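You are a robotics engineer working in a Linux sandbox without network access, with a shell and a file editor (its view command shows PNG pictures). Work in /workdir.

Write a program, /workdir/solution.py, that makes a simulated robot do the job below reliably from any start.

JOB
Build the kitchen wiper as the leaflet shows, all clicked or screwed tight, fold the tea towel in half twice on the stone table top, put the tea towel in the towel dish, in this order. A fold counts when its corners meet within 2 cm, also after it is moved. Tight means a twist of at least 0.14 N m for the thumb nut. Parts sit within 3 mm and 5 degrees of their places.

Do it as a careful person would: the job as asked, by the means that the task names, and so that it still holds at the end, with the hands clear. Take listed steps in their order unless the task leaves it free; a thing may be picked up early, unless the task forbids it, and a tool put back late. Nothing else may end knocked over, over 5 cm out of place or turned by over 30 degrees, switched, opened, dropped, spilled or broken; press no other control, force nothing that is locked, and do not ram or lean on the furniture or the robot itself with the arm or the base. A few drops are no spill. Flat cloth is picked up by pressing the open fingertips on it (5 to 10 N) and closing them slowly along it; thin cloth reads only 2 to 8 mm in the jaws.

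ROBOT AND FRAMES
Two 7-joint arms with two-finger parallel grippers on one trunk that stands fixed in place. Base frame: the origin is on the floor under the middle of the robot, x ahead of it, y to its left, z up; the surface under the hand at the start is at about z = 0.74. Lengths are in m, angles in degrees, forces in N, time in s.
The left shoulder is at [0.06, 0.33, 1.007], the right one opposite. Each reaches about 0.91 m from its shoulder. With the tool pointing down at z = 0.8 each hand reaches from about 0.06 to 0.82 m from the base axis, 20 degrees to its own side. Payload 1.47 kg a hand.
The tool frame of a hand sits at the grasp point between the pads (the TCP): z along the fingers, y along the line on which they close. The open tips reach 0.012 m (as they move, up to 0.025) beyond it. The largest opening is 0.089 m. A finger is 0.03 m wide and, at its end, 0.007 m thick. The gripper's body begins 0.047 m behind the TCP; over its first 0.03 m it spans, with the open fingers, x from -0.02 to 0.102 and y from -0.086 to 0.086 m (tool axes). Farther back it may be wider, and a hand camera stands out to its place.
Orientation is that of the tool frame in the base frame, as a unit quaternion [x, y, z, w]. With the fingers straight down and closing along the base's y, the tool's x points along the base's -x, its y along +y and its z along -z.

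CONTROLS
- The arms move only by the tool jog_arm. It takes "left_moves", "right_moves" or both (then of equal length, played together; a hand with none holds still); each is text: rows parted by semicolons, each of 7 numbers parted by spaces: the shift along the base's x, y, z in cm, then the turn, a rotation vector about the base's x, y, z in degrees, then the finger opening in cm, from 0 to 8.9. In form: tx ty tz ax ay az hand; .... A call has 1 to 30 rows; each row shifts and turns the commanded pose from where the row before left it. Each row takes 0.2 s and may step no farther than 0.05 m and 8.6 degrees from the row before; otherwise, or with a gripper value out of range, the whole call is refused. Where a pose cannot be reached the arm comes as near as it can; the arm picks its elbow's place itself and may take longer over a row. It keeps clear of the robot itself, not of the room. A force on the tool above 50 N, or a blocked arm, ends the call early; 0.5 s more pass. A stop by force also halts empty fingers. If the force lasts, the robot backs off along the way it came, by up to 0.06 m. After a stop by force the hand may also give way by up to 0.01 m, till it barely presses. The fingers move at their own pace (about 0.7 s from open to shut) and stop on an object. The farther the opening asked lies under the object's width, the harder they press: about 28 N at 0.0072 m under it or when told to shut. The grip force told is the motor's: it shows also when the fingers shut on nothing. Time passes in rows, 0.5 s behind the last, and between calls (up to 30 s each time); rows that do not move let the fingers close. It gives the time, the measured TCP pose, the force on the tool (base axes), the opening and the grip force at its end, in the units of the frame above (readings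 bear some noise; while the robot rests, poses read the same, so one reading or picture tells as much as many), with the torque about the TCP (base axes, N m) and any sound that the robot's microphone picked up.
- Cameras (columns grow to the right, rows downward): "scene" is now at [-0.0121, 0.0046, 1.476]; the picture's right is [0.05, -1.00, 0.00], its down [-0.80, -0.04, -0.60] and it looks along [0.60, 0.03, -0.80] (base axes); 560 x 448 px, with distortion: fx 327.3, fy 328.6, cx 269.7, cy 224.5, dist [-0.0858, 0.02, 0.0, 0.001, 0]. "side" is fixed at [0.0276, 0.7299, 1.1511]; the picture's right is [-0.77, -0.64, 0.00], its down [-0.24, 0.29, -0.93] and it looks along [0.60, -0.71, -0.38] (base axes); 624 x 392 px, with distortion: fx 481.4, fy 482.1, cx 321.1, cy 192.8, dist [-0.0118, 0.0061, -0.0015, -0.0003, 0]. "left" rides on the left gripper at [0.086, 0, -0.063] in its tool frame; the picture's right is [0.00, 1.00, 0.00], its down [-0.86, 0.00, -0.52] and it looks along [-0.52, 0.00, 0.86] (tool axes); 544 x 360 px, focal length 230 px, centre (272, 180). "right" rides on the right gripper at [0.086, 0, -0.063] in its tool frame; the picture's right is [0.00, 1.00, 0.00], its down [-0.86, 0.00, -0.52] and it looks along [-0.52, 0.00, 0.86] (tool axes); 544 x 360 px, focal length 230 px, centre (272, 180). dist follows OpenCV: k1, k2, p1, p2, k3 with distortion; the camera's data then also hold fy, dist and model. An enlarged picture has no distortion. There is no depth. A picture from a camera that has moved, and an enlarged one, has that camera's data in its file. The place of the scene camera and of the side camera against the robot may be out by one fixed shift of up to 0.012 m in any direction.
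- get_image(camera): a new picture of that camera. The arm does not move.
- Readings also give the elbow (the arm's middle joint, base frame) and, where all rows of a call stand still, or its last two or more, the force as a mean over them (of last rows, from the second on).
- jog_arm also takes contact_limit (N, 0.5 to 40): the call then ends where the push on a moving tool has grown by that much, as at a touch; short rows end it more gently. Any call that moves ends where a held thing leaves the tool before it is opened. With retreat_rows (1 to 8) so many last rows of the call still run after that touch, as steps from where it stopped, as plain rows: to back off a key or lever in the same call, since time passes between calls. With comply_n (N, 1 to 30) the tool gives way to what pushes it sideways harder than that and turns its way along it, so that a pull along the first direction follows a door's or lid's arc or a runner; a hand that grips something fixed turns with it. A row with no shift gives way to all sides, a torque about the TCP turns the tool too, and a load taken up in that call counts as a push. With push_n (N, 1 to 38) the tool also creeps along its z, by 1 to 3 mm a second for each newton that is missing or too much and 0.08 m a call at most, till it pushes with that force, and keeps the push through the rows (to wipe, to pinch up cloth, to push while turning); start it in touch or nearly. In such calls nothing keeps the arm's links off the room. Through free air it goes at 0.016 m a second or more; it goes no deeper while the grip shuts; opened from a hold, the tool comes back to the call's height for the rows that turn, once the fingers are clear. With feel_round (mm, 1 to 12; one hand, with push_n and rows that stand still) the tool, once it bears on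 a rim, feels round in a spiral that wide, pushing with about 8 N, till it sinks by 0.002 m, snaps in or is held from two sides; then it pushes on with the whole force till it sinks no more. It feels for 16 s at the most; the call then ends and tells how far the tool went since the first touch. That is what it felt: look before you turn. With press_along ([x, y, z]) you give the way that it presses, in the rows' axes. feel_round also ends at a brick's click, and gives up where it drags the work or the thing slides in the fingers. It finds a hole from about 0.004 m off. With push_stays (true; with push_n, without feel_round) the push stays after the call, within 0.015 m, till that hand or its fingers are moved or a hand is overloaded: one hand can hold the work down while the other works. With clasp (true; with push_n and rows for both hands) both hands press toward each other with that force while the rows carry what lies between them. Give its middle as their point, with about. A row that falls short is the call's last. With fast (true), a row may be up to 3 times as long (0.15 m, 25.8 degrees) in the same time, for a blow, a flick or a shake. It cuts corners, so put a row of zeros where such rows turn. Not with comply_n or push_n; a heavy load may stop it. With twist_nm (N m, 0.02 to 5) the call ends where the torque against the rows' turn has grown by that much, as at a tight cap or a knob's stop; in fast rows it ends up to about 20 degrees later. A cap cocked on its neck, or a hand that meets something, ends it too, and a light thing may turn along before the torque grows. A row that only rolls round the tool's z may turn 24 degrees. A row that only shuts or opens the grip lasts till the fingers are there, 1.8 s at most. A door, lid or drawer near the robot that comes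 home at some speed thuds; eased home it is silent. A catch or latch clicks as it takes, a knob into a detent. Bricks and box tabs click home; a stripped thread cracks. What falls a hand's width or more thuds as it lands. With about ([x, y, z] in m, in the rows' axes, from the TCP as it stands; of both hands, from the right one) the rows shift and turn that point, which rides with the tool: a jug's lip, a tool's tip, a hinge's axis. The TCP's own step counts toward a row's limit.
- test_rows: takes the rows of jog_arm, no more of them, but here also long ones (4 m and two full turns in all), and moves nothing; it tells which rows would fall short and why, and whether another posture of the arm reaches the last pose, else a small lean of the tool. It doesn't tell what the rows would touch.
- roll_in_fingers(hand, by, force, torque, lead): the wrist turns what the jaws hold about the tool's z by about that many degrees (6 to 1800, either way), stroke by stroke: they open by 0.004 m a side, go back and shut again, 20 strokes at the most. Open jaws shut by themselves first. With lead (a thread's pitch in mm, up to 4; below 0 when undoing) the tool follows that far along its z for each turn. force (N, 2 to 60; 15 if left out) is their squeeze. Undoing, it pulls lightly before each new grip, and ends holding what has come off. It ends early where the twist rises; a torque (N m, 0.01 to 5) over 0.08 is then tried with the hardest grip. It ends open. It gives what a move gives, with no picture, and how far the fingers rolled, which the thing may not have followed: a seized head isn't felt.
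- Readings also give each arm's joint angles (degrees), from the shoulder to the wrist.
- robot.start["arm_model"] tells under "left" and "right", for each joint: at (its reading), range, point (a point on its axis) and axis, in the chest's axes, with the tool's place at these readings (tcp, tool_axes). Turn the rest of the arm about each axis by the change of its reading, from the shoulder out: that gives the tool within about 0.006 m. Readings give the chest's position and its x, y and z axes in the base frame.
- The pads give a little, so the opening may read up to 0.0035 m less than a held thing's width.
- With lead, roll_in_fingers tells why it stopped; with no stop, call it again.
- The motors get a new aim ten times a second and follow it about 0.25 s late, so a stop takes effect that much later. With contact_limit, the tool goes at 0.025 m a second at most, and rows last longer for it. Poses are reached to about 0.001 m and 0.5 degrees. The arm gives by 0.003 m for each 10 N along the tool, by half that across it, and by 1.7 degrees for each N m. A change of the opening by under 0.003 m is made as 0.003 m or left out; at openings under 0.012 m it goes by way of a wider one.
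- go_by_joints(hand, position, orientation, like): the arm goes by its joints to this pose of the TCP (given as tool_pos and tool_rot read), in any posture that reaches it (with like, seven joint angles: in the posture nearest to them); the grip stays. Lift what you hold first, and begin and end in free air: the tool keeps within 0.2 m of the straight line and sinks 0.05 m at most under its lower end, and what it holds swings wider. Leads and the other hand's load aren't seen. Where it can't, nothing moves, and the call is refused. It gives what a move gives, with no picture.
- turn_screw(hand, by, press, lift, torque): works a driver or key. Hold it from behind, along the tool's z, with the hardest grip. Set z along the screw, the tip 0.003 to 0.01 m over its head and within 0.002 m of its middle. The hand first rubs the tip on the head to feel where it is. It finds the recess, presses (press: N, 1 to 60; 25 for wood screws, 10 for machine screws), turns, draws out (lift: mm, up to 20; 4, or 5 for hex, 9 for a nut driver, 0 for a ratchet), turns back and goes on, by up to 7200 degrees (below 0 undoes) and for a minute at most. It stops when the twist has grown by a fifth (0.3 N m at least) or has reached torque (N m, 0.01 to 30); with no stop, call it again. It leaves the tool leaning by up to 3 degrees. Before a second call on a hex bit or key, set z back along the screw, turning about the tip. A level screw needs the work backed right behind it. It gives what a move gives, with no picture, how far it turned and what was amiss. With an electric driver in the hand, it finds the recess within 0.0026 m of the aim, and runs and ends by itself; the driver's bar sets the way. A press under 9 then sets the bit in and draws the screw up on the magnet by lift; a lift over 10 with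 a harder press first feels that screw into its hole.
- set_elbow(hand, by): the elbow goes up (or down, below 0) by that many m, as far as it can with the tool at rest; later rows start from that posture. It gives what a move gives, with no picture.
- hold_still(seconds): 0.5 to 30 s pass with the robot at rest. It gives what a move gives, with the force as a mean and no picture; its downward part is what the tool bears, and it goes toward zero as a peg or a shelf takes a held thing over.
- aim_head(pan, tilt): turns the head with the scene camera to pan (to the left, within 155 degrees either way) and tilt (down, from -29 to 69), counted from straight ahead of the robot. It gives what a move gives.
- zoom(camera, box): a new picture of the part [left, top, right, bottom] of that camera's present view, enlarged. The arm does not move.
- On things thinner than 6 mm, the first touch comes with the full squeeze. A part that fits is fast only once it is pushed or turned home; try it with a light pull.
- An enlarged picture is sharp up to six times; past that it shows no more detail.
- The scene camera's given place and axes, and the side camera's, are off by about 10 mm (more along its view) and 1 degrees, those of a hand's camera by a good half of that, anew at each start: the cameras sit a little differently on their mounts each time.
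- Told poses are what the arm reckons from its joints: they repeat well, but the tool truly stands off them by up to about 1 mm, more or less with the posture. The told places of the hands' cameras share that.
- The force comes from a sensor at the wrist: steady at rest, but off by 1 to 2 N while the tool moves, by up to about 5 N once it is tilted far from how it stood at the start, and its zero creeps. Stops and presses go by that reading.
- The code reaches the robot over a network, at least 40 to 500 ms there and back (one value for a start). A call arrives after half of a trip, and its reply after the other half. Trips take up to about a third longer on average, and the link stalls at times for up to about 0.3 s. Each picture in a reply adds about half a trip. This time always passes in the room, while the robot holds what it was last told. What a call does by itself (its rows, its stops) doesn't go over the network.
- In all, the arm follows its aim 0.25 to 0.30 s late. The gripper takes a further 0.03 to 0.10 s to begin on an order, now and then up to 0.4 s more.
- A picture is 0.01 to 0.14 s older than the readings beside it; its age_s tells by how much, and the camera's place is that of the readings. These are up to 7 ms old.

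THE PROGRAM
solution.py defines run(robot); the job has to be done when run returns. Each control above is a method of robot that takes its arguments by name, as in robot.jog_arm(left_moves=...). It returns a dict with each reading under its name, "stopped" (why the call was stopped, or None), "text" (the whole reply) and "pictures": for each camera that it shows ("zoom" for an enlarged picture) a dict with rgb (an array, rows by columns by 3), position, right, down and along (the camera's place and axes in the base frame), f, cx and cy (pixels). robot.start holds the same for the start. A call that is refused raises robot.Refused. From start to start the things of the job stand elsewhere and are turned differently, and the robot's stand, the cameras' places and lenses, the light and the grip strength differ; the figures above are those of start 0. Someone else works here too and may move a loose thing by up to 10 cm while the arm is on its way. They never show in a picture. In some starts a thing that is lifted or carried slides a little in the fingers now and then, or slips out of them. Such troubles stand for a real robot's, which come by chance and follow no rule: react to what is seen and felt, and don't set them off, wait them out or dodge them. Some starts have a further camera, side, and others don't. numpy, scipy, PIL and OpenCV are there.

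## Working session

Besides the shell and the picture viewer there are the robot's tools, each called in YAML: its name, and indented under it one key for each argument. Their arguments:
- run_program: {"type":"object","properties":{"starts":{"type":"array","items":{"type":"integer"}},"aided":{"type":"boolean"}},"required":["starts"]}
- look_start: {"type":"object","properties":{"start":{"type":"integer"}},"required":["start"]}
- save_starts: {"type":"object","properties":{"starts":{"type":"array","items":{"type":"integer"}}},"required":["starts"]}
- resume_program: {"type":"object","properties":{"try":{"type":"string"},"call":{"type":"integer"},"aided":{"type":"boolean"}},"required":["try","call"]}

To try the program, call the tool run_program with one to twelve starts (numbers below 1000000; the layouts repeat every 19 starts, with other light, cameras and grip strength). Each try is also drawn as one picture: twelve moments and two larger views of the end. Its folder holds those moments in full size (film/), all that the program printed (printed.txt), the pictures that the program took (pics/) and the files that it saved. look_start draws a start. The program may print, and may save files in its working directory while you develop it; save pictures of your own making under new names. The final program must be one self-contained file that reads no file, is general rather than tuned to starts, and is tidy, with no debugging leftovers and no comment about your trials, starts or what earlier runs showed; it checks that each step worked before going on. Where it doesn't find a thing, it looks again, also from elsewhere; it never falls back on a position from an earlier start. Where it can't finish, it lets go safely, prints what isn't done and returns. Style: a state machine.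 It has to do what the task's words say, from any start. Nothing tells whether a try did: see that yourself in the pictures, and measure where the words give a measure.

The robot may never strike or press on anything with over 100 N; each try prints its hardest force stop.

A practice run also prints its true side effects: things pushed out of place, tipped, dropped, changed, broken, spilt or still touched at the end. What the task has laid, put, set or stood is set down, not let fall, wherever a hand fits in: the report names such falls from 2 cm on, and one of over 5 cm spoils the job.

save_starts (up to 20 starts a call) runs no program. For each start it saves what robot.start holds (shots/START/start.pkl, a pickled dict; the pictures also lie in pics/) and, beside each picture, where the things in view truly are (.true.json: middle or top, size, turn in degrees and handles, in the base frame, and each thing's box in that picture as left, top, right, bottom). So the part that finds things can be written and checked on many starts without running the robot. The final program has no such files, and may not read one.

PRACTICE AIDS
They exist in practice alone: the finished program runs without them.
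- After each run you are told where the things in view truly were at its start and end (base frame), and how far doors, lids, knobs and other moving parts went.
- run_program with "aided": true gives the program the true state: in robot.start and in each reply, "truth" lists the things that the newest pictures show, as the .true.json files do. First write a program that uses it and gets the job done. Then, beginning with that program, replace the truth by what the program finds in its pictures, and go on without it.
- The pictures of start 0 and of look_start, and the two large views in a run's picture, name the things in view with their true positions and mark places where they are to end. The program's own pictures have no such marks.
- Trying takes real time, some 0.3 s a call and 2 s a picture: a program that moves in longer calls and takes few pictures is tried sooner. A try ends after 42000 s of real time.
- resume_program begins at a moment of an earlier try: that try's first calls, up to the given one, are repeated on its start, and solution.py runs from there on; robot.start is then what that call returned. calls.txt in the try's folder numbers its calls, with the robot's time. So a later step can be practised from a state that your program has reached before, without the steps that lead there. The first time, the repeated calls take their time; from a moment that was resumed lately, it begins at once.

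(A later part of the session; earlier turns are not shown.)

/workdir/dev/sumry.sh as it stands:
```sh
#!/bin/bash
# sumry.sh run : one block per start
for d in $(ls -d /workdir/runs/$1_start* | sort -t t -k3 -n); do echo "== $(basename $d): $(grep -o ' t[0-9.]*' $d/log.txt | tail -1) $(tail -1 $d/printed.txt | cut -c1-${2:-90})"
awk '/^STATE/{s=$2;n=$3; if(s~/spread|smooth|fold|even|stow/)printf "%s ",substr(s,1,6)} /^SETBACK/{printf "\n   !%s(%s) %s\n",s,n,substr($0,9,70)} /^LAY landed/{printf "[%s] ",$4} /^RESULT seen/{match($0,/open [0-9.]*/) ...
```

run_program:
  starts: [0,1,2,3,4,7,8,13,14,15,17,18]
  aided: true

```text
start 0: the program ran to its end; ended at 1232 s after 733 calls; force stops 0; side effects: none; picture: runs/063_start0/film.png
truly, at the start (base frame, m): wiper head middle [0.528, 0.066, 0.757], turned -94.0 degrees; rubber strip middle [0.434, 0.007, 0.746], turned -94.0 degrees; clamp bar middle [0.619, 0.106, 0.744], turned -87.0 degrees; wiper handle middle [0.509, 0.285, 0.754], turned -90.0 degrees; black button middle [0.369, 0.381, 0.745], turned -173.0 degrees; black button middle [0.664, 0.275, 0.745], turned 106.0 degrees; black button middle [0.707, 0.175, 0.745], turned 51.0 degrees; black button middle [0.523, 0.363, 0.745], turned 169.0 degrees; thumb nut middle [0.752, 0.057, 0.746], turned -149.0 degrees; thumb nut middle [0.64, 0.366, 0.746], turned -103.0 degrees; grip pad middle [0.424, 0.201, 0.745], turned 94.0 degrees; grip pad middle [0.356, 0.295, 0.745], turned 170.0 degrees; hanging eyelet middle [0.541, 0.407, 0.749], turned 43.0 degrees; tea towel middle [0.564, -0.167, 0.753], its own corners [[0.527, -0.095, 0.741], [0.486, -0.145, 0.741], [0.627, -0.311, 0.741], [0.654, -0.108, 0.741]], 36%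 lying open; stone table top top [0.69, -0.05, 0.74], turned -90.0 degrees; towel dish top [0.526, -0.503, 0.744], turned -99.0 degrees
truly, at the end (base frame, m): wiper head middle [0.476, 0.386, 0.757], turned -1.0 degrees; rubber strip middle [0.476, 0.382, 0.753], turned -1.0 degrees; clamp bar middle [0.476, 0.386, 0.755], turned 0.0 degrees; wiper handle middle [0.475, 0.479, 0.755], turned 0.0 degrees; black button middle [0.408, 0.387, 0.765], turned -74.0 degrees; black button middle [0.368, 0.387, 0.765], turned -134.0 degrees; black button middle [0.584, 0.385, 0.765], turned 159.0 degrees; black button middle [0.544, 0.385, 0.765], turned -92.0 degrees; thumb nut middle [0.5, 0.386, 0.77], turned -47.0 degrees; thumb nut middle [0.452, 0.386, 0.77], turned 9.0 degrees; grip pad middle [0.475, 0.523, 0.769], turned -156.0 degrees; grip pad middle [0.475, 0.487, 0.769], turned -90.0 degrees; hanging eyelet middle [0.475, 0.572, 0.756], turned 124.0 degrees; tea towel middle [0.522, -0.498, 0.748], its own corners [[0.443, -0.432, 0.749], [0.437, -0.439, 0.75], [0.443, -0.429, 0.747], [0.445, -0.43, 0.745]], 27% lying open; stone table top top [0.69, -0.05, 0.74], turned -90.0 degrees; towel dish top [0.526, -0.503, 0.744], turned -99.0 degrees
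The wiper is built, and the folded tea towel lies in its dish.

start 1: the program ran to its end; ended at 2904 s after 1613 calls; force stops 0; side effects: none; picture: runs/063_start1/film.png
truly, at the start (base frame, m): wiper head middle [0.579, 0.058, 0.757], turned -89.0 degrees; rubber strip middle [0.491, 0.081, 0.746], turned -91.0 degrees; clamp bar middle [0.764, 0.086, 0.744], turned 93.0 degrees; wiper handle middle [0.609, 0.285, 0.754], turned -90.0 degrees; black button middle [0.568, 0.351, 0.745], turned 80.0 degrees; black button middle [0.687, 0.191, 0.745], turned -49.0 degrees; black button middle [0.67, 0.437, 0.745], turned 49.0 degrees; black button middle [0.529, 0.427, 0.745], turned -136.0 degrees; thumb nut middle [0.712, -0.081, 0.746], turned -93.0 degrees; thumb nut middle [0.577, 0.416, 0.746], turned -127.0 degrees; grip pad middle [0.761, 0.407, 0.745], turned -36.0 degrees; grip pad middle [0.67, 0.031, 0.745], turned -132.0 degrees; hanging eyelet middle [0.651, 0.11, 0.749], turned -34.0 degrees; tea towel middle [0.695, -0.185, 0.755], its own corners [[0.647, -0.084, 0.741], [0.615, -0.155, 0.741], [0.759, -0.336, 0.741], [0.816, -0.156, 0.741]], 41% lying open; stone table top top [0.79, -0.05, 0.74], turned -90.0 degrees; towel dish top [0.683, -0.496, 0.744], turned -88.0 degrees
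truly, at the end (base frame, m): wiper head middle [0.591, 0.564, 0.757], turned -1.0 degrees; rubber strip middle [0.592, 0.568, 0.753], turned 179.0 degrees; clamp bar middle [0.591, 0.564, 0.755], turned 179.0 degrees; wiper handle middle [0.592, 0.471, 0.755], turned -180.0 degrees; black button middle [0.523, 0.565, 0.765], turned 149.0 degrees; black button middle [0.659, 0.563, 0.765], turned 21.0 degrees; black button middle [0.483, 0.565, 0.765], turned 110.0 degrees; black button middle [0.699, 0.563, 0.765], turned -97.0 degrees; thumb nut middle [0.567, 0.564, 0.77], turned -86.0 degrees; thumb nut middle [0.615, 0.564, 0.77], turned -149.0 degrees; grip pad middle [0.592, 0.427, 0.769], turned -56.0 degrees; grip pad middle [0.592, 0.463, 0.769], turned 167.0 degrees; hanging eyelet middle [0.592, 0.378, 0.756], turned -53.0 degrees; tea towel middle [0.578, 0.033, 0.742], its own corners [[0.496, -0.169, 0.741], [0.744, -0.109, 0.741], [0.609, 0.215, 0.743], [0.425, 0.178, 0.739]], 93% lying open; stone table top top [0.79, -0.05, 0.74], turned -90.0 degrees; towel dish top [0.683, -0.496, 0.744], turned -88.0 degrees
Setback in FIT_PART: the grip pad does not sit well in the fingers.
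Setback in SMOOTH_TOWEL: the towel has been moved.
Not done: the first fold, the second fold, putting the tea towel in its dish.

start 2: the program ran to its end; ended at 2259 s after 1508 calls; force stops 0; side effects: none; picture: runs/063_start2/film.png
truly, at the start (base frame, m): wiper head middle [0.484, 0.056, 0.757], turned 83.0 degrees; rubber strip middle [0.411, 0.1, 0.746], turned -90.0 degrees; clamp bar middle [0.644, 0.097, 0.744], turned 95.0 degrees; wiper handle middle [0.502, 0.311, 0.754], turned -68.0 degrees; black button middle [0.343, 0.094, 0.745], turned 74.0 degrees; black button middle [0.417, 0.409, 0.745], turned -90.0 degrees; black button middle [0.667, 0.332, 0.745], turned 48.0 degrees; black button middle [0.608, 0.424, 0.745], turned 166.0 degrees; thumb nut middle [0.6, 0.47, 0.746], turned -180.0 degrees; thumb nut middle [0.352, 0.207, 0.746], turned -111.0 degrees; grip pad middle [0.655, 0.256, 0.745], turned -149.0 degrees; grip pad middle [0.577, 0.009, 0.745], turned 168.0 degrees; hanging eyelet middle [0.563, 0.517, 0.749], turned -21.0 degrees; tea towel middle [0.595, -0.185, 0.755], its own corners [[0.547, -0.084, 0.741], [0.515, -0.155, 0.741], [0.659, -0.336, 0.741], [0.716, -0.157, 0.741]], 41% lying open; stone table top top [0.69, -0.05, 0.74], turned -90.0 degrees; towel dish top [0.607, -0.492, 0.744], turned -104.0 degrees
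truly, at the end (base frame, m): wiper head middle [0.64, 0.383, 0.757], turned -1.0 degrees; rubber strip middle [0.64, 0.38, 0.753], turned -1.0 degrees; clamp bar middle [0.64, 0.383, 0.755], turned 0.0 degrees; wiper handle middle [0.64, 0.478, 0.755], turned 0.0 degrees; black button middle [0.572, 0.384, 0.765], turned -7.0 degrees; black button middle [0.532, 0.384, 0.765], turned 129.0 degrees; black button middle [0.708, 0.383, 0.765], turned -62.0 degrees; black button middle [0.748, 0.382, 0.765], turned -24.0 degrees; thumb nut middle [0.664, 0.383, 0.77], turned 159.0 degrees; thumb nut middle [0.616, 0.383, 0.77], turned -118.0 degrees; grip pad middle [0.64, 0.486, 0.769], turned -169.0 degrees; grip pad middle [0.64, 0.522, 0.769], turned 177.0 degrees; hanging eyelet middle [0.64, 0.57, 0.756], turned -56.0 degrees; tea towel middle [0.531, 0.048, 0.743], its own corners [[0.345, -0.006, 0.741], [0.364, 0.022, 0.743], [0.719, 0.025, 0.741], [0.692, -0.049, 0.747]], 59% lying open; stone table top top [0.69, -0.05, 0.74], turned -90.0 degrees; towel dish top [0.607, -0.492, 0.744], turned -104.0 degrees
Setback in TAKE_PART: the fingers met something on their way to the black button.
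Setback in SPREAD_TOWEL: the left hand did not pinch up the towel.
Setback in LOOK_AT_TOWEL: the right hand did not get where it was sent.
Not done: the first fold, the second fold, putting the tea towel in its dish.

start 3: the program ran to its end; ended at 2867 s after 1696 calls; force stops 0; side effects: none; picture: runs/063_start3/film.png
truly, at the start (base frame, m): wiper head middle [0.421, 0.115, 0.757], turned -90.0 degrees; rubber strip middle [0.361, 0.15, 0.746], turned -90.0 degrees; clamp bar middle [0.574, 0.152, 0.744], turned -82.0 degrees; wiper handle middle [0.456, 0.377, 0.754], turned -86.0 degrees; black button middle [0.368, 0.477, 0.745], turned 75.0 degrees; black button middle [0.509, 0.242, 0.745], turned -174.0 degrees; black button middle [0.687, 0.379, 0.745], turned 129.0 degrees; black button middle [0.308, 0.106, 0.745], turned 1.0 degrees; thumb nut middle [0.638, 0.428, 0.746], turned 131.0 degrees; thumb nut middle [0.637, 0.216, 0.746], turned -91.0 degrees; grip pad middle [0.708, 0.172, 0.745], turned 66.0 degrees; grip pad middle [0.476, 0.072, 0.745], turned 89.0 degrees; hanging eyelet middle [0.56, 0.54, 0.749], turned -153.0 degrees; tea towel middle [0.55, -0.116, 0.755], its own corners [[0.525, -0.025, 0.741], [0.486, -0.098, 0.741], [0.62, -0.236, 0.741], [0.649, -0.071, 0.741]], 37% lying open; stone table top top [0.64, 0.0, 0.74], turned -90.0 degrees; towel dish top [0.527, -0.444, 0.744], turned -98.0 degrees
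truly, at the end (base frame, m): wiper head middle [0.519, 0.49, 0.757], turned -60.0 degrees; rubber strip middle [0.515, 0.488, 0.753], turned -60.0 degrees; clamp bar middle [0.519, 0.49, 0.755], turned -60.0 degrees; wiper handle middle [0.599, 0.537, 0.755], turned -60.0 degrees; black button middle [0.465, 0.584, 0.765], turned 64.0 degrees; black button middle [0.553, 0.431, 0.765], turned -163.0 degrees; black button middle [0.573, 0.396, 0.765], turned 118.0 degrees; black button middle [0.485, 0.549, 0.765], turned 51.0 degrees; thumb nut middle [0.531, 0.469, 0.77], turned 120.0 degrees; thumb nut middle [0.507, 0.511, 0.77], turned -75.0 degrees; grip pad middle [0.637, 0.559, 0.769], turned 166.0 degrees; grip pad middle [0.606, 0.541, 0.769], turned 130.0 degrees; hanging eyelet middle [0.679, 0.583, 0.756], turned -161.0 degrees; tea towel middle [0.536, -0.021, 0.755], its own corners [[0.453, 0.121, 0.741], [0.585, 0.065, 0.741], [0.577, -0.173, 0.749], [0.479, -0.039, 0.757]], 36% lying open; stone table top top [0.64, 0.0, 0.74], turned -90.0 degrees; towel dish top [0.527, -0.444, 0.744], turned -98.0 degrees
Setback in SPREAD_TOWEL: the left hand did not pinch up the towel.
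Setback in SPREAD_TOWEL: the right hand lost the towel.
Setback in FIND_DISH: the right hand did not get away from the table.
Setback in SPREAD_TOWEL: the fingers met something on their way to the towel.
Setback in SPREAD_TOWEL: the fingers met something on their way to the towel.
Setback in SPREAD_TOWEL: the fingers met something on their way to the towel.
Setback in SPREAD_TOWEL: the left hand lost the towel.
Setback in SPREAD_TOWEL: the towel has been moved.
Setback in SPREAD_TOWEL: the towel did not get where it was carried.
Setback in FIND_DISH: the right hand did not get where it was sent.
Setback in SPREAD_TOWEL: the towel has been moved.
Setback in SPREAD_TOWEL: the towel has been moved.
Setback in SPREAD_TOWEL: the towel has been moved.
Setback in SPREAD_TOWEL: the towel has been moved.
Setback in SPREAD_TOWEL: the towel has been moved.
Setback in SPREAD_TOWEL: the towel has been moved.
Setback in LOOK_AT_TOWEL: the right hand did not get where it was sent.
Setback in SPREAD_TOWEL: the towel has been moved.
Not done: the first fold, the second fold, putting the tea towel in its dish.

start 4: the program ran to its end; ended at 3192 s after 1717 calls; force stops 0; side effects: none; picture: runs/063_start4/film.png
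truly, at the start (base frame, m): wiper head middle [0.558, 0.114, 0.757], turned -83.0 degrees; rubber strip middle [0.426, 0.118, 0.746], turned -89.0 degrees; clamp bar middle [0.715, 0.243, 0.744], turned 83.0 degrees; wiper handle middle [0.553, 0.381, 0.754], turned -79.0 degrees; black button middle [0.571, 0.474, 0.745], turned 122.0 degrees; black button middle [0.578, 0.556, 0.745], turned 140.0 degrees; black button middle [0.473, 0.282, 0.745], turned -49.0 degrees; black button middle [0.816, 0.242, 0.745], turned 91.0 degrees; thumb nut middle [0.778, 0.163, 0.746], turned 134.0 degrees; thumb nut middle [0.641, 0.158, 0.746], turned -105.0 degrees; grip pad middle [0.721, 0.058, 0.745], turned 46.0 degrees; grip pad middle [0.641, -0.015, 0.745], turned 100.0 degrees; hanging eyelet middle [0.531, 0.555, 0.749], turned 177.0 degrees; tea towel middle [0.654, -0.125, 0.755], its own corners [[0.601, -0.039, 0.741], [0.57, -0.086, 0.741], [0.709, -0.267, 0.741], [0.703, -0.141, 0.759]], 38% lying open; stone table top top [0.74, 0.0, 0.74], turned -90.0 degrees; towel dish top [0.697, -0.456, 0.744], turned -106.0 degrees
truly, at the end (base frame, m): wiper head middle [0.631, 0.475, 0.757], turned -136.0 degrees; rubber strip middle [0.634, 0.471, 0.753], turned 44.0 degrees; clamp bar middle [0.632, 0.474, 0.755], turned 44.0 degrees; wiper handle middle [0.566, 0.541, 0.755], turned 45.0 degrees; black button middle [0.68, 0.522, 0.765], turned 116.0 degrees; black button middle [0.553, 0.4, 0.765], turned 114.0 degrees; black button middle [0.582, 0.428, 0.765], turned -36.0 degrees; black button middle [0.709, 0.549, 0.765], turned 115.0 degrees; thumb nut middle [0.649, 0.491, 0.77], turned 158.0 degrees; thumb nut middle [0.614, 0.458, 0.77],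 turned -74.0 degrees; grip pad middle [0.56, 0.547, 0.769], turned 91.0 degrees; grip pad middle [0.535, 0.573, 0.769], turned 145.0 degrees; hanging eyelet middle [0.501, 0.607, 0.756], turned -176.0 degrees; tea towel middle [0.583, 0.004, 0.743], its own corners [[0.402, 0.118, 0.747], [0.44, -0.123, 0.741], [0.767, -0.108, 0.746], [0.732, 0.128, 0.745]], 92% lying open; stone table top top [0.74, 0.0, 0.74], turned -90.0 degrees; towel dish top [0.697, -0.456, 0.744], turned -106.0 degrees
Setback in SPREAD_TOWEL: the towel did not get where it was carried.
Setback in FIND_DISH: the right hand did not get where it was sent.
Setback in SPREAD_TOWEL: the left hand did not pinch up the towel.
Setback in SPREAD_TOWEL: the left hand lost the towel.
Setback in SPREAD_TOWEL: the right hand did not pinch up the towel.
Setback in SPREAD_TOWEL: the right hand did not pinch up the towel.
Setback in SPREAD_TOWEL: the right hand did not pinch up the towel.
Setback in SPREAD_TOWEL: the right hand did not pinch up the towel.
Setback in SPREAD_TOWEL: the fingers met something on their way to the towel.
Setback in SPREAD_TOWEL: the fingers met something on their way to the towel.
Setback in SPREAD_TOWEL: the left hand did not pinch up the towel.
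Not done: the first fold, the second fold, putting the tea towel in its dish.

start 7: the program ran to its end; ended at 1588 s after 1050 calls; force stops 0; side effects: none; picture: runs/063_start7/film.png
truly, at the start (base frame, m): wiper head middle [0.52, -0.029, 0.757], turned -94.0 degrees; rubber strip middle [0.443, -0.21, 0.746], turned -87.0 degrees; clamp bar middle [0.647, -0.012, 0.744], turned 82.0 degrees; wiper handle middle [0.562, 0.199, 0.754], turned -71.0 degrees; black button middle [0.751, 0.202, 0.745], turned 143.0 degrees; black button middle [0.7, 0.334, 0.745], turned -82.0 degrees; black button middle [0.74, 0.166, 0.745], turned 11.0 degrees; black button middle [0.35, 0.061, 0.745], turned 160.0 degrees; thumb nut middle [0.395, 0.18, 0.746], turned -156.0 degrees; thumb nut middle [0.725, 0.29, 0.746], turned 53.0 degrees; grip pad middle [0.412, 0.096, 0.745], turned 39.0 degrees; grip pad middle [0.745, -0.141, 0.745], turned -175.0 degrees; hanging eyelet middle [0.73, 0.051, 0.749], turned -124.0 degrees; tea towel middle [0.595, -0.285, 0.755], its own corners [[0.547, -0.184, 0.741], [0.515, -0.255, 0.741], [0.659, -0.436, 0.741], [0.716, -0.257, 0.741]], 41% lying open; stone table top top [0.69, -0.15, 0.74], turned -90.0 degrees; towel dish top [0.607, -0.598, 0.744], turned -81.0 degrees
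truly, at the end (base frame, m): wiper head middle [0.473, 0.282, 0.757], turned 0.0 degrees; rubber strip middle [0.473, 0.278, 0.753], turned 0.0 degrees; clamp bar middle [0.473, 0.282, 0.755], turned -180.0 degrees; wiper handle middle [0.473, 0.375, 0.755], turned 0.0 degrees; black button middle [0.365, 0.282, 0.765], turned -58.0 degrees; black button middle [0.541, 0.282, 0.765], turned -4.0 degrees; black button middle [0.581, 0.282, 0.765], turned 39.0 degrees; black button middle [0.405, 0.282, 0.765], turned -61.0 degrees; thumb nut middle [0.449, 0.282, 0.77], turned 26.0 degrees; thumb nut middle [0.497, 0.282, 0.77], turned 136.0 degrees; grip pad middle [0.473, 0.383, 0.769], turned 165.0 degrees; grip pad middle [0.473, 0.419, 0.769], turned -56.0 degrees; hanging eyelet middle [0.473, 0.467, 0.756], turned -16.0 degrees; tea towel middle [0.609, -0.6, 0.748], its own corners [[0.518, -0.548, 0.746], [0.522, -0.549, 0.745], [0.517, -0.55, 0.749], [0.516, -0.551, 0.747]], 27% lying open; stone table top top [0.69, -0.15, 0.74], turned -90.0 degrees; towel dish top [0.607, -0.598, 0.744], turned -81.0 degrees
Setback in CHECK_PART: the hanging eyelet is not in its place.
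Setback in SPREAD_TOWEL: the left hand did not pinch up the towel.
Setback in SPREAD_TOWEL: the left hand did not pinch up the towel.
Setback in SPREAD_TOWEL: the left hand did not pinch up the towel.
Setback in SPREAD_TOWEL: the left hand did not pinch up the towel.
Setback in SPREAD_TOWEL: the right hand did not pinch up the towel.
The wiper is built, and the folded tea towel lies in its dish.

start 8: the program ran to its end; ended at 1512 s after 940 calls; force stops 0; side effects: none; picture: runs/063_start8/film.png
truly, at the start (base frame, m): wiper head middle [0.48, 0.143, 0.757], turned -89.0 degrees; rubber strip middle [0.402, 0.177, 0.746], turned -92.0 degrees; clamp bar middle [0.687, 0.152, 0.744], turned 92.0 degrees; wiper handle middle [0.51, 0.399, 0.754], turned -84.0 degrees; black button middle [0.683, 0.49, 0.745], turned -168.0 degrees; black button middle [0.574, 0.176, 0.745], turned 87.0 degrees; black button middle [0.567, 0.588, 0.745], turned -33.0 degrees; black button middle [0.737, 0.389, 0.745], turned 56.0 degrees; thumb nut middle [0.63, 0.481, 0.746], turned 169.0 degrees; thumb nut middle [0.779, 0.116, 0.746], turned -171.0 degrees; grip pad middle [0.738, 0.433, 0.745], turned 96.0 degrees; grip pad middle [0.613, 0.042, 0.745], turned -41.0 degrees; hanging eyelet middle [0.687, 0.37, 0.749], turned -77.0 degrees; tea towel middle [0.595, -0.085, 0.755], its own corners [[0.547, 0.016, 0.741], [0.515, -0.055, 0.741], [0.659, -0.236, 0.741], [0.716, -0.057, 0.741]], 41% lying open; stone table top top [0.69, 0.05, 0.74], turned -90.0 degrees; towel dish top [0.633, -0.375, 0.744], turned -99.0 degrees
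truly, at the end (base frame, m): wiper head middle [0.566, 0.477, 0.757], turned -44.0 degrees; rubber strip middle [0.563, 0.474, 0.753], turned -44.0 degrees; clamp bar middle [0.566, 0.476, 0.755], turned 136.0 degrees; wiper handle middle [0.633, 0.542, 0.755], turned -45.0 degrees; black button middle [0.489, 0.552, 0.765], turned -142.0 degrees; black button middle [0.517, 0.524, 0.765], turned 132.0 degrees; black button middle [0.643, 0.401, 0.765], turned -48.0 degrees; black button middle [0.615, 0.429, 0.765], turned 41.0 degrees; thumb nut middle [0.549, 0.494, 0.77], turned -168.0 degrees; thumb nut middle [0.583, 0.46, 0.77], turned -156.0 degrees; grip pad middle [0.664, 0.573, 0.769], turned 72.0 degrees; grip pad middle [0.639, 0.548, 0.769], turned 5.0 degrees; hanging eyelet middle [0.698, 0.607, 0.756], turned -55.0 degrees; tea towel middle [0.63, -0.37, 0.748], its own corners [[0.556, -0.298, 0.755], [0.548, -0.312, 0.754], [0.552, -0.303, 0.746], [0.552, -0.303, 0.745]], 27% lying open; stone table top top [0.69, 0.05, 0.74], turned -90.0 degrees; towel dish top [0.633, -0.375, 0.744], turned -99.0 degrees
Setback in SPREAD_TOWEL: the left hand did not pinch up the towel.
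The wiper is built, and the folded tea towel lies in its dish.

start 13: the program ran to its end; ended at 2712 s after 1624 calls; force stops 0; side effects: none; picture: runs/063_start13/film.png
truly, at the start (base frame, m): wiper head middle [0.536, 0.095, 0.757], turned -95.0 degrees; rubber strip middle [0.454, 0.058, 0.746], turned -91.0 degrees; clamp bar middle [0.7, 0.147, 0.744], turned -168.0 degrees; wiper handle middle [0.557, 0.32, 0.754], turned -83.0 degrees; black button middle [0.418, 0.393, 0.745], turned 112.0 degrees; black button middle [0.73, 0.373, 0.745], turned -111.0 degrees; black button middle [0.416, 0.357, 0.745], turned -175.0 degrees; black button middle [0.621, 0.501, 0.745], turned 100.0 degrees; thumb nut middle [0.573, 0.426, 0.746], turned 149.0 degrees; thumb nut middle [0.737, 0.291, 0.746], turned 125.0 degrees; grip pad middle [0.412, 0.311, 0.745], turned 80.0 degrees; grip pad middle [0.816, 0.255, 0.745], turned 139.0 degrees; hanging eyelet middle [0.638, 0.042, 0.749], turned -109.0 degrees; tea towel middle [0.63, -0.157, 0.754], its own corners [[0.586, -0.056, 0.741], [0.545, -0.115, 0.741], [0.702, -0.298, 0.741], [0.687, -0.162, 0.767]], 40% lying open; stone table top top [0.74, -0.05, 0.74], turned -90.0 degrees; towel dish top [0.592, -0.456, 0.744], turned -92.0 degrees
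truly, at the end (base frame, m): wiper head middle [0.691, 0.385, 0.757], turned 179.0 degrees; rubber strip middle [0.691, 0.38, 0.753], turned 0.0 degrees; clamp bar middle [0.692, 0.384, 0.755], turned 0.0 degrees; wiper handle middle [0.691, 0.479, 0.755], turned 0.0 degrees; black button middle [0.759, 0.384, 0.765], turned 2.0 degrees; black button middle [0.583, 0.386, 0.765], turned 128.0 degrees; black button middle [0.623, 0.385, 0.765], turned 96.0 degrees; black button middle [0.799, 0.383, 0.765], turned -11.0 degrees; thumb nut middle [0.715, 0.384, 0.77], turned 112.0 degrees; thumb nut middle [0.667, 0.385, 0.77], turned 99.0 degrees; grip pad middle [0.691, 0.487, 0.769], turned 61.0 degrees; grip pad middle [0.691, 0.523, 0.769], turned 120.0 degrees; hanging eyelet middle [0.691, 0.571, 0.756], turned -97.0 degrees; tea towel middle [0.585, 0.001, 0.742], its own corners [[0.759, -0.128, 0.741], [0.762, 0.123, 0.743], [0.406, 0.127, 0.741], [0.431, -0.104, 0.766]], 98% lying open; stone table top top [0.74, -0.05, 0.74], turned -90.0 degrees; towel dish top [0.592, -0.456, 0.744], turned -92.0 degrees
Setback in SPREAD_TOWEL: the towel has been moved.
Setback in SPREAD_TOWEL: the towel has been moved.
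Setback in SPREAD_TOWEL: the towel has been moved.
Setback in SPREAD_TOWEL: the towel has been moved.
Setback in SPREAD_TOWEL: the towel has been moved.
Setback in SPREAD_TOWEL: the towel has been moved.
Setback in SPREAD_TOWEL: the towel has been moved.
Setback in SPREAD_TOWEL: the right hand did not pinch up the towel.
Not done: the first fold, the second fold, putting the tea towel in its dish.

start 14: the program ran to its end; ended at 1554 s after 1137 calls; force stops 0; side effects: green towel on the floor; picture: runs/063_start14/film.png
truly, at the start (base frame, m): wiper head middle [0.782, 0.277, 0.757], turned -88.0 degrees; rubber strip middle [0.465, 0.025, 0.746], turned 105.0 degrees; clamp bar middle [0.723, 0.192, 0.744], turned -90.0 degrees; wiper handle middle [0.591, 0.414, 0.754], turned -81.0 degrees; black button middle [0.625, 0.271, 0.745], turned 41.0 degrees; black button middle [0.422, 0.289, 0.745], turned 121.0 degrees; black button middle [0.679, 0.501, 0.745], turned -62.0 degrees; black button middle [0.666, 0.099, 0.745], turned -141.0 degrees; thumb nut middle [0.569, 0.546, 0.746], turned 12.0 degrees; thumb nut middle [0.63, 0.199, 0.746], turned -63.0 degrees; grip pad middle [0.525, 0.201, 0.745], turned -157.0 degrees; grip pad middle [0.575, 0.278, 0.745], turned -162.0 degrees; hanging eyelet middle [0.51, 0.271, 0.749], turned -108.0 degrees; tea towel middle [0.645, -0.085, 0.755], its own corners [[0.597, 0.016, 0.741], [0.565, -0.055, 0.741], [0.709, -0.236, 0.741], [0.766, -0.057, 0.741]], 41% lying open; stone table top top [0.74, 0.05, 0.74], turned -90.0 degrees; towel dish top [0.616, -0.408, 0.744], turned -95.0 degrees
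truly, at the end (base frame, m): wiper head middle [0.513, 0.536, 0.757], turned -60.0 degrees; rubber strip middle [0.509, 0.534, 0.753], turned -60.0 degrees; clamp bar middle [0.513, 0.536, 0.755], turned -60.0 degrees; wiper handle middle [0.594, 0.582, 0.755], turned -60.0 degrees; black button middle [0.547, 0.477, 0.765], turned 81.0 degrees; black button middle [0.479, 0.595, 0.765], turned -119.0 degrees; black button middle [0.459, 0.629, 0.765], turned -22.0 degrees; black button middle [0.567, 0.442, 0.765], turned -92.0 degrees; thumb nut middle [0.501, 0.557, 0.77], turned 23.0 degrees; thumb nut middle [0.525, 0.515, 0.77], turned -42.0 degrees; grip pad middle [0.632, 0.604, 0.769], turned -118.0 degrees; grip pad middle [0.601, 0.586, 0.769], turned -131.0 degrees; hanging eyelet middle [0.674, 0.628, 0.756], turned -76.0 degrees; tea towel middle [0.279, 0.431, 0.011], its own corners [[0.123, 0.516, 0.001], [0.336, 0.488, 0.008], [0.451, 0.404, 0.002], [0.247, 0.322, 0.001]], 48% lying open; stone table top top [0.74, 0.05, 0.74], turned -90.0 degrees; towel dish top [0.616, -0.408, 0.744], turned -95.0 degrees
Setback in SPREAD_TOWEL: the left hand lost the towel.
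Setback in SPREAD_TOWEL: the left hand did not pinch up the towel.
Setback in LOOK_AT_TOWEL: the tea towel was not found.
Setback in LOOK_AT_TOWEL: the tea towel was not found.
Setback in LOOK_AT_TOWEL: the tea towel was not found.
Setback in LOOK_AT_TOWEL: the tea towel was not found.
Setback in LOOK_AT_TOWEL: the tea towel was not found.
Setback in LOOK_AT_TOWEL: the tea towel was not found.
Not done: the first fold, the second fold, putting the tea towel in its dish.

start 15: the program ran to its end; ended at 1104 s after 689 calls; force stops 0; side effects: none; picture: runs/063_start15/film.png
truly, at the start (base frame, m): wiper head middle [0.697, 0.095, 0.757], turned 99.0 degrees; rubber strip middle [0.371, 0.091, 0.746], turned -99.0 degrees; clamp bar middle [0.576, 0.107, 0.744], turned -86.0 degrees; wiper handle middle [0.459, 0.368, 0.754], turned -81.0 degrees; black button middle [0.315, 0.318, 0.745], turned -3.0 degrees; black button middle [0.357, 0.273, 0.745], turned 80.0 degrees; black button middle [0.686, 0.329, 0.745], turned -122.0 degrees; black button middle [0.451, 0.449, 0.745], turned -37.0 degrees; thumb nut middle [0.721, 0.253, 0.746], turned 43.0 degrees; thumb nut middle [0.611, 0.485, 0.746], turned 117.0 degrees; grip pad middle [0.506, 0.207, 0.745], turned 86.0 degrees; grip pad middle [0.467, 0.0, 0.745], turned 9.0 degrees; hanging eyelet middle [0.608, 0.271, 0.749], turned -113.0 degrees; tea towel middle [0.555, -0.108, 0.754], its own corners [[0.509, -0.024, 0.741], [0.474, -0.07, 0.741], [0.613, -0.257, 0.741], [0.673, -0.074, 0.741]], 40% lying open; stone table top top [0.64, 0.0, 0.74], turned -90.0 degrees; towel dish top [0.515, -0.453, 0.744], turned -107.0 degrees
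truly, at the end (base frame, m): wiper head middle [0.53, 0.475, 0.757], turned 135.0 degrees; rubber strip middle [0.527, 0.473, 0.753], turned -45.0 degrees; clamp bar middle [0.529, 0.476, 0.755], turned -45.0 degrees; wiper handle middle [0.597, 0.541, 0.755], turned -45.0 degrees; black button middle [0.579, 0.428, 0.765], turned 12.0 degrees; black button middle [0.482, 0.523, 0.765], turned 125.0 degrees; black button middle [0.453, 0.551, 0.765], turned -77.0 degrees; black button middle [0.607, 0.4, 0.765], turned -42.0 degrees; thumb nut middle [0.513, 0.492, 0.77], turned 14.0 degrees; thumb nut middle [0.547, 0.459, 0.77], turned 113.0 degrees; grip pad middle [0.603, 0.547, 0.769], turned 120.0 degrees; grip pad middle [0.628, 0.572, 0.769], turned 73.0 degrees; hanging eyelet middle [0.662, 0.606, 0.756], turned -88.0 degrees; tea towel middle [0.512, -0.451, 0.748], its own corners [[0.444, -0.375, 0.748], [0.432, -0.386, 0.749], [0.439, -0.374, 0.747], [0.442, -0.377, 0.745]], 27% lying open; stone table top top [0.64, 0.0, 0.74], turned -90.0 degrees; towel dish top [0.515, -0.453, 0.744], turned -107.0 degrees
The wiper is built, and the folded tea towel lies in its dish.

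start 17: the program ran to its end; ended at 1337 s after 860 calls; force stops 0; side effects: none; picture: runs/063_start17/film.png
truly, at the start (base frame, m): wiper head middle [0.533, 0.084, 0.757], turned -95.0 degrees; rubber strip middle [0.441, 0.094, 0.746], turned -89.0 degrees; clamp bar middle [0.703, 0.062, 0.744], turned -114.0 degrees; wiper handle middle [0.553, 0.305, 0.754], turned -82.0 degrees; black button middle [0.712, 0.372, 0.745], turned -157.0 degrees; black button middle [0.762, 0.218, 0.745], turned 35.0 degrees; black button middle [0.821, 0.209, 0.745], turned 80.0 degrees; black button middle [0.826, 0.156, 0.745], turned 148.0 degrees; thumb nut middle [0.822, 0.274, 0.746], turned -89.0 degrees; thumb nut middle [0.413, 0.293, 0.746], turned 79.0 degrees; grip pad middle [0.398, 0.244, 0.745], turned -171.0 degrees; grip pad middle [0.864, -0.004, 0.745], turned 90.0 degrees; hanging eyelet middle [0.718, 0.208, 0.749], turned -105.0 degrees; tea towel middle [0.623, -0.177, 0.756], its own corners [[0.587, -0.095, 0.741], [0.547, -0.157, 0.755], [0.71, -0.285, 0.741], [0.751, -0.141, 0.741]], 36% lying open; stone table top top [0.74, -0.05, 0.74], turned -90.0 degrees; towel dish top [0.659, -0.486, 0.744], turned -77.0 degrees
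truly, at the end (base frame, m): wiper head middle [0.691, 0.386, 0.757], turned 180.0 degrees; rubber strip middle [0.69, 0.382, 0.753], turned 0.0 degrees; clamp bar middle [0.69, 0.386, 0.755], turned 179.0 degrees; wiper handle middle [0.691, 0.48, 0.755], turned 0.0 degrees; black button middle [0.759, 0.385, 0.765], turned 93.0 degrees; black button middle [0.623, 0.386, 0.765], turned -75.0 degrees; black button middle [0.799, 0.385, 0.765], turned -11.0 degrees; black button middle [0.583, 0.387, 0.765], turned 48.0 degrees; thumb nut middle [0.715, 0.386, 0.77], turned -113.0 degrees; thumb nut middle [0.667, 0.386, 0.77], turned 55.0 degrees; grip pad middle [0.691, 0.488, 0.769], turned -180.0 degrees; grip pad middle [0.691, 0.524, 0.769], turned 91.0 degrees; hanging eyelet middle [0.691, 0.572, 0.756], turned -115.0 degrees; tea towel middle [0.549, 0.047, 0.744], its own corners [[0.601, 0.186, 0.744], [0.373, 0.081, 0.74], [0.577, -0.159, 0.741], [0.723, 0.048, 0.742]], 76% lying open; stone table top top [0.74, -0.05, 0.74], turned -90.0 degrees; leaflet middle [0.965, 0.261, 0.873], turned -93.0 degrees
Setback in SPREAD_TOWEL: the left hand did not pinch up the towel.
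Setback in FIND_DISH: the left hand did not get away from the table.
Setback in SPREAD_TOWEL: the left hand did not get where it was sent.
Setback in LOOK_AT_TOWEL: the right hand did not get away from the table.
Setback in FIND_DISH: the right hand did not get away from the table.
Setback in FIND_DISH: the right hand did not get where it was sent.
Setback in FIND_DISH: the right hand did not get away from the table.
Setback in FIND_DISH: the right hand did not get where it was sent.
Setback in FIND_DISH: the right hand did not get away from the table.
Setback in FIND_DISH: the right hand did not get where it was sent.
Not done: the first fold, the second fold, putting the tea towel in its dish.

start 18: the program ran to its end; ended at 1273 s after 772 calls; force stops 0; side effects: none; picture: runs/063_start18/film.png
truly, at the start (base frame, m): wiper head middle [0.462, 0.137, 0.757], turned -94.0 degrees; rubber strip middle [0.362, 0.084, 0.746], turned -98.0 degrees; clamp bar middle [0.626, 0.127, 0.744], turned -95.0 degrees; wiper handle middle [0.365, 0.358, 0.754], turned 83.0 degrees; black button middle [0.534, 0.505, 0.745], turned -64.0 degrees; black button middle [0.322, 0.524, 0.745], turned -104.0 degrees; black button middle [0.703, 0.374, 0.745], turned -15.0 degrees; black button middle [0.705, 0.239, 0.745], turned -72.0 degrees; thumb nut middle [0.45, 0.553, 0.746], turned -97.0 degrees; thumb nut middle [0.445, 0.444, 0.746], turned 38.0 degrees; grip pad middle [0.376, 0.277, 0.745], turned -169.0 degrees; grip pad middle [0.69, 0.176, 0.745], turned -177.0 degrees; hanging eyelet middle [0.7, 0.306, 0.749], turned -42.0 degrees; tea towel middle [0.559, -0.119, 0.754], its own corners [[0.511, -0.022, 0.741], [0.471, -0.084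, 0.741], [0.634, -0.244, 0.742], [0.639, -0.157, 0.769]], 41% lying open; stone table top top [0.64, 0.0, 0.74], turned -90.0 degrees; towel dish top [0.569, -0.433, 0.744], turned -93.0 degrees
truly, at the end (base frame, m): wiper head middle [0.504, 0.492, 0.757], turned -62.0 degrees; rubber strip middle [0.5, 0.49, 0.753], turned -62.0 degrees; clamp bar middle [0.504, 0.492, 0.755], turned -61.0 degrees; wiper handle middle [0.585, 0.538, 0.755], turned -60.0 degrees; black button middle [0.452, 0.587, 0.765], turned -65.0 degrees; black button middle [0.555, 0.397, 0.765], turned -146.0 degrees; black button middle [0.536, 0.432, 0.765], turned -57.0 degrees; black button middle [0.471, 0.552, 0.765], turned -114.0 degrees; thumb nut middle [0.515, 0.471, 0.77], turned -124.0 degrees; thumb nut middle [0.492, 0.513, 0.77], turned 46.0 degrees; grip pad middle [0.623, 0.56, 0.769], turned -139.0 degrees; grip pad middle [0.592, 0.542, 0.769], turned -97.0 degrees; hanging eyelet middle [0.665, 0.584, 0.756], turned -74.0 degrees; tea towel middle [0.568, -0.429, 0.748], its own corners [[0.487, -0.365, 0.75], [0.482, -0.371, 0.75], [0.486, -0.364, 0.746], [0.49, -0.364, 0.745]], 26% lying open; stone table top top [0.64, 0.0, 0.74], turned -90.0 degrees; towel dish top [0.569, -0.433, 0.744], turned -93.0 degrees
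The wiper is built, and the folded tea towel lies in its dish.
```

```bash
cd /workdir/dev; ./sumry.sh 063
```

```text
== 063_start0:  t The wiper is built, and the folded tea towel lies in its dish.
.35 spread .56 spread .94 smooth .98 smooth fold_l .50 fold_c [10] .26 stow_t [13] .26 
== 063_start1:  t Not done: the first fold, the second fold, putting the tea towel in its dish.
   !fit_part(10) the grip pad does not sit well in the fingers
.40 spread .51 spread .52 spread .50 spread .50 spread .72 spread .66 spread .70 spread .97 smooth .97 spread .99 smooth .99 smooth .99 smooth .99 spread .99 smooth .99 spread .99 spread .93 smooth .93 smooth .93 smooth .93 smooth .93 smooth .93 smooth .93 smooth 
   !smooth_towel(12) the towel has been moved
.93 smooth .93 smooth .93 smooth .93 smooth .93 smooth .93 smooth .93 smooth .93 smooth .93 smooth .93 smooth .93 smooth .93 smooth .93 smooth .93 smooth .93 smooth .93 smooth .93 
== 063_start2:  t Not done: the first fold, the second fold, putting the tea towel in its dish.
   !take_part(5) the fingers met something on their way to the black button
.39 spread .66 spread .56 spread 
   !spread_towel(12) the left hand did not pinch up the towel
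.59 spread .53 spread .53 spread .82 spread .88 smooth .89 smooth .89 smooth .88 smooth .88 smooth .88 smooth .87 smooth .87 smooth .87 smooth .88 smooth .87 smooth .88 smooth .88 smooth .88 smooth .88 smooth .88 smooth .87 smooth .87 smooth .88 smooth .87 smooth .87 smooth .88 smooth .87 smooth .88 smooth .88 smooth .87 smooth .88 smooth .88 smooth .88 smooth .88 smooth .88 smooth .87 smooth fold_l 
   !look_at_towel(12) the right hand did not get where it was sent
.49 spread .60 
== 063_start3:  t Not done: the first fold, the second fold, putting the tea towel in its dish.
.36 spread .93 spread 
   !spread_towel(12) the left hand did not pinch up the towel
.92 spread .91 spread .46 spread .34 spread 
   !spread_towel(12) the right hand lost the towel
   !find_dish(12) the right hand did not get away from the table
.27 spread .39 spread 
   !spread_towel(12) the fingers met something on their way to the towel
.39 spread 
   !spread_towel(12) the fingers met something on their way to the towel
.39 spread .48 spread .47 spread 
   !spread_towel(12) the fingers met something on their way to the towel
.48 spread 
   !spread_towel(12) the left hand lost the towel
.23 spread 
   !spread_towel(12) the towel has been moved
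.23 spread .34 spread 
   !spread_towel(12) the towel did not get where it was carried
   !find_dish(12) the right hand did not get where it was sent
.43 spread .39 spread .47 spread .40 spread 
   !spread_towel(12) the towel has been moved
.41 spread 
   !spread_towel(12) the towel has been moved
.41 spread 
   !spread_towel(12) the towel has been moved
.41 spread 
   !spread_towel(12) the towel has been moved
.41 spread 
   !spread_towel(12) the towel has been moved
.41 spread 
   !spread_towel(12) the towel has been moved
   !look_at_towel(12) the right hand did not get where it was sent
.41 spread 
   !spread_towel(12) the towel has been moved
.41 spread .43 spread .38 spread .38 spread .36 spread .50 spread .29 spread .34 spread .39 spread .40 spread .34 spread .49 spread .57 spread .43 spread .35 
== 063_start4:  t Not done: the first fold, the second fold, putting the tea towel in its dish.
.36 spread .39 spread .50 spread .50 spread .53 spread 
   !spread_towel(12) the towel did not get where it was carried
   !find_dish(12) the right hand did not get where it was sent
.60 spread .98 spread 
   !spread_towel(12) the left hand did not pinch up the towel
.92 spread .82 spread .77 spread .71 spread .77 spread 
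   !spread_towel(12) the left hand lost the towel
.95 spread .33 spread .24 spread .31 spread 
   !spread_towel(12) the right hand did not pinch up the towel
.32 spread 
   !spread_towel(12) the right hand did not pinch up the towel
.32 spread 
   !spread_towel(12) the right hand did not pinch up the towel
.32 spread 
   !spread_towel(12) the right hand did not pinch up the towel
.32 spread .34 spread .29 spread .29 spread 
   !spread_towel(12) the fingers met something on their way to the towel
.29 spread 
   !spread_towel(12) the fingers met something on their way to the towel
.30 spread .34 spread .33 spread .35 spread .39 spread .49 spread 
   !spread_towel(12) the left hand did not pinch up the towel
.47 spread .40 spread .44 spread .48 spread .47 spread .50 spread .44 spread .75 spread .61 spread .85 spread .91 
== 063_start7:  t The wiper is built, and the folded tea towel lies in its dish.
   !check_part(11) the hanging eyelet is not in its place
.39 spread .71 spread .66 spread .61 spread .58 spread 
   !spread_towel(12) the left hand did not pinch up the towel
.63 spread .63 spread 
   !spread_towel(12) the left hand did not pinch up the towel
.66 spread 
   !spread_towel(12) the left hand did not pinch up the towel
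.67 spread 
   !spread_towel(12) the left hand did not pinch up the towel
.72 spread 
   !spread_towel(12) the right hand did not pinch up the towel
.78 spread .77 spread .98 smooth .98 smooth fold_l .50 fold_c [8] .24 stow_t [7] .23 
== 063_start8:  t The wiper is built, and the folded tea towel lies in its dish.
.40 spread .50 spread .44 spread .83 spread .98 spread .98 smooth .98 smooth .99 smooth fold_l spread 
   !spread_towel(12) the left hand did not pinch up the towel
.98 smooth .99 smooth fold_l spread .99 smooth .99 smooth fold_l .50 fold_c [12] .25 stow_t [16] .26 
== 063_start13:  t Not done: the first fold, the second fold, putting the tea towel in its dish.
.39 spread .33 spread .34 spread .33 spread .40 spread .44 spread .42 spread .45 spread .42 spread .47 spread .27 spread .19 spread .33 spread .33 spread .33 spread .35 spread .34 spread .35 spread .33 spread .42 spread .49 spread .76 spread 
   !spread_towel(12) the towel has been moved
.76 spread 
   !spread_towel(12) the towel has been moved
.76 spread 
   !spread_towel(12) the towel has been moved
.76 spread 
   !spread_towel(12) the towel has been moved
.76 spread 
   !spread_towel(12) the towel has been moved
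.76 spread 
   !spread_towel(12) the towel has been moved
.76 spread 
   !spread_towel(12) the towel has been moved
.76 spread .97 spread 
   !spread_towel(12) the right hand did not pinch up the towel
.94 smooth .96 smooth .96 smooth .96 smooth .97 smooth .98 spread .95 spread .97 spread .89 spread .82 spread .97 
== 063_start14:  t Not done: the first fold, the second fold, putting the tea towel in its dish.
.40 spread .47 spread .40 spread .37 spread .36 spread .36 spread .35 spread .36 spread .98 spread .34 spread .43 spread .32 spread .31 spread .43 spread 
   !spread_towel(12) the left hand lost the towel
.31 spread 
   !spread_towel(12) the left hand did not pinch up the towel
   !look_at_towel(12) the tea towel was not found
   !look_at_towel(12) the tea towel was not found
   !look_at_towel(12) the tea towel was not found
   !look_at_towel(12) the tea towel was not found
   !look_at_towel(12) the tea towel was not found
   !look_at_towel(12) the tea towel was not found
== 063_start15:  t The wiper is built, and the folded tea towel lies in its dish.
.42 spread .56 spread .98 smooth .99 smooth fold_l .50 fold_c [8] .26 stow_t [17] .25 
== 063_start17:  t Not done: the first fold, the second fold, putting the tea towel in its dish.
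.36 spread .56 spread .49 spread .49 spread .44 spread .46 spread .96 smooth .98 smooth fold_l spread 
   !spread_towel(12) the left hand did not pinch up the towel
   !find_dish(12) the left hand did not get away from the table
.92 spread .93 spread .93 spread 
   !spread_towel(12) the left hand did not get where it was sent
.93 spread .93 spread .91 spread .94 spread 
   !look_at_towel(12) the right hand did not get away from the table
   !find_dish(12) the right hand did not get away from the table
   !find_dish(12) the right hand did not get where it was sent
   !find_dish(12) the right hand did not get away from the table
   !find_dish(12) the right hand did not get where it was sent
   !find_dish(12) the right hand did not get away from the table
   !find_dish(12) the right hand did not get where it was sent
== 063_start18:  t The wiper is built, and the folded tea towel lies in its dish.
.40 spread .40 spread .32 spread .37 spread .66 spread .99 smooth fold_l .50 fold_c [8] .25 stow_t [12] .26 
```

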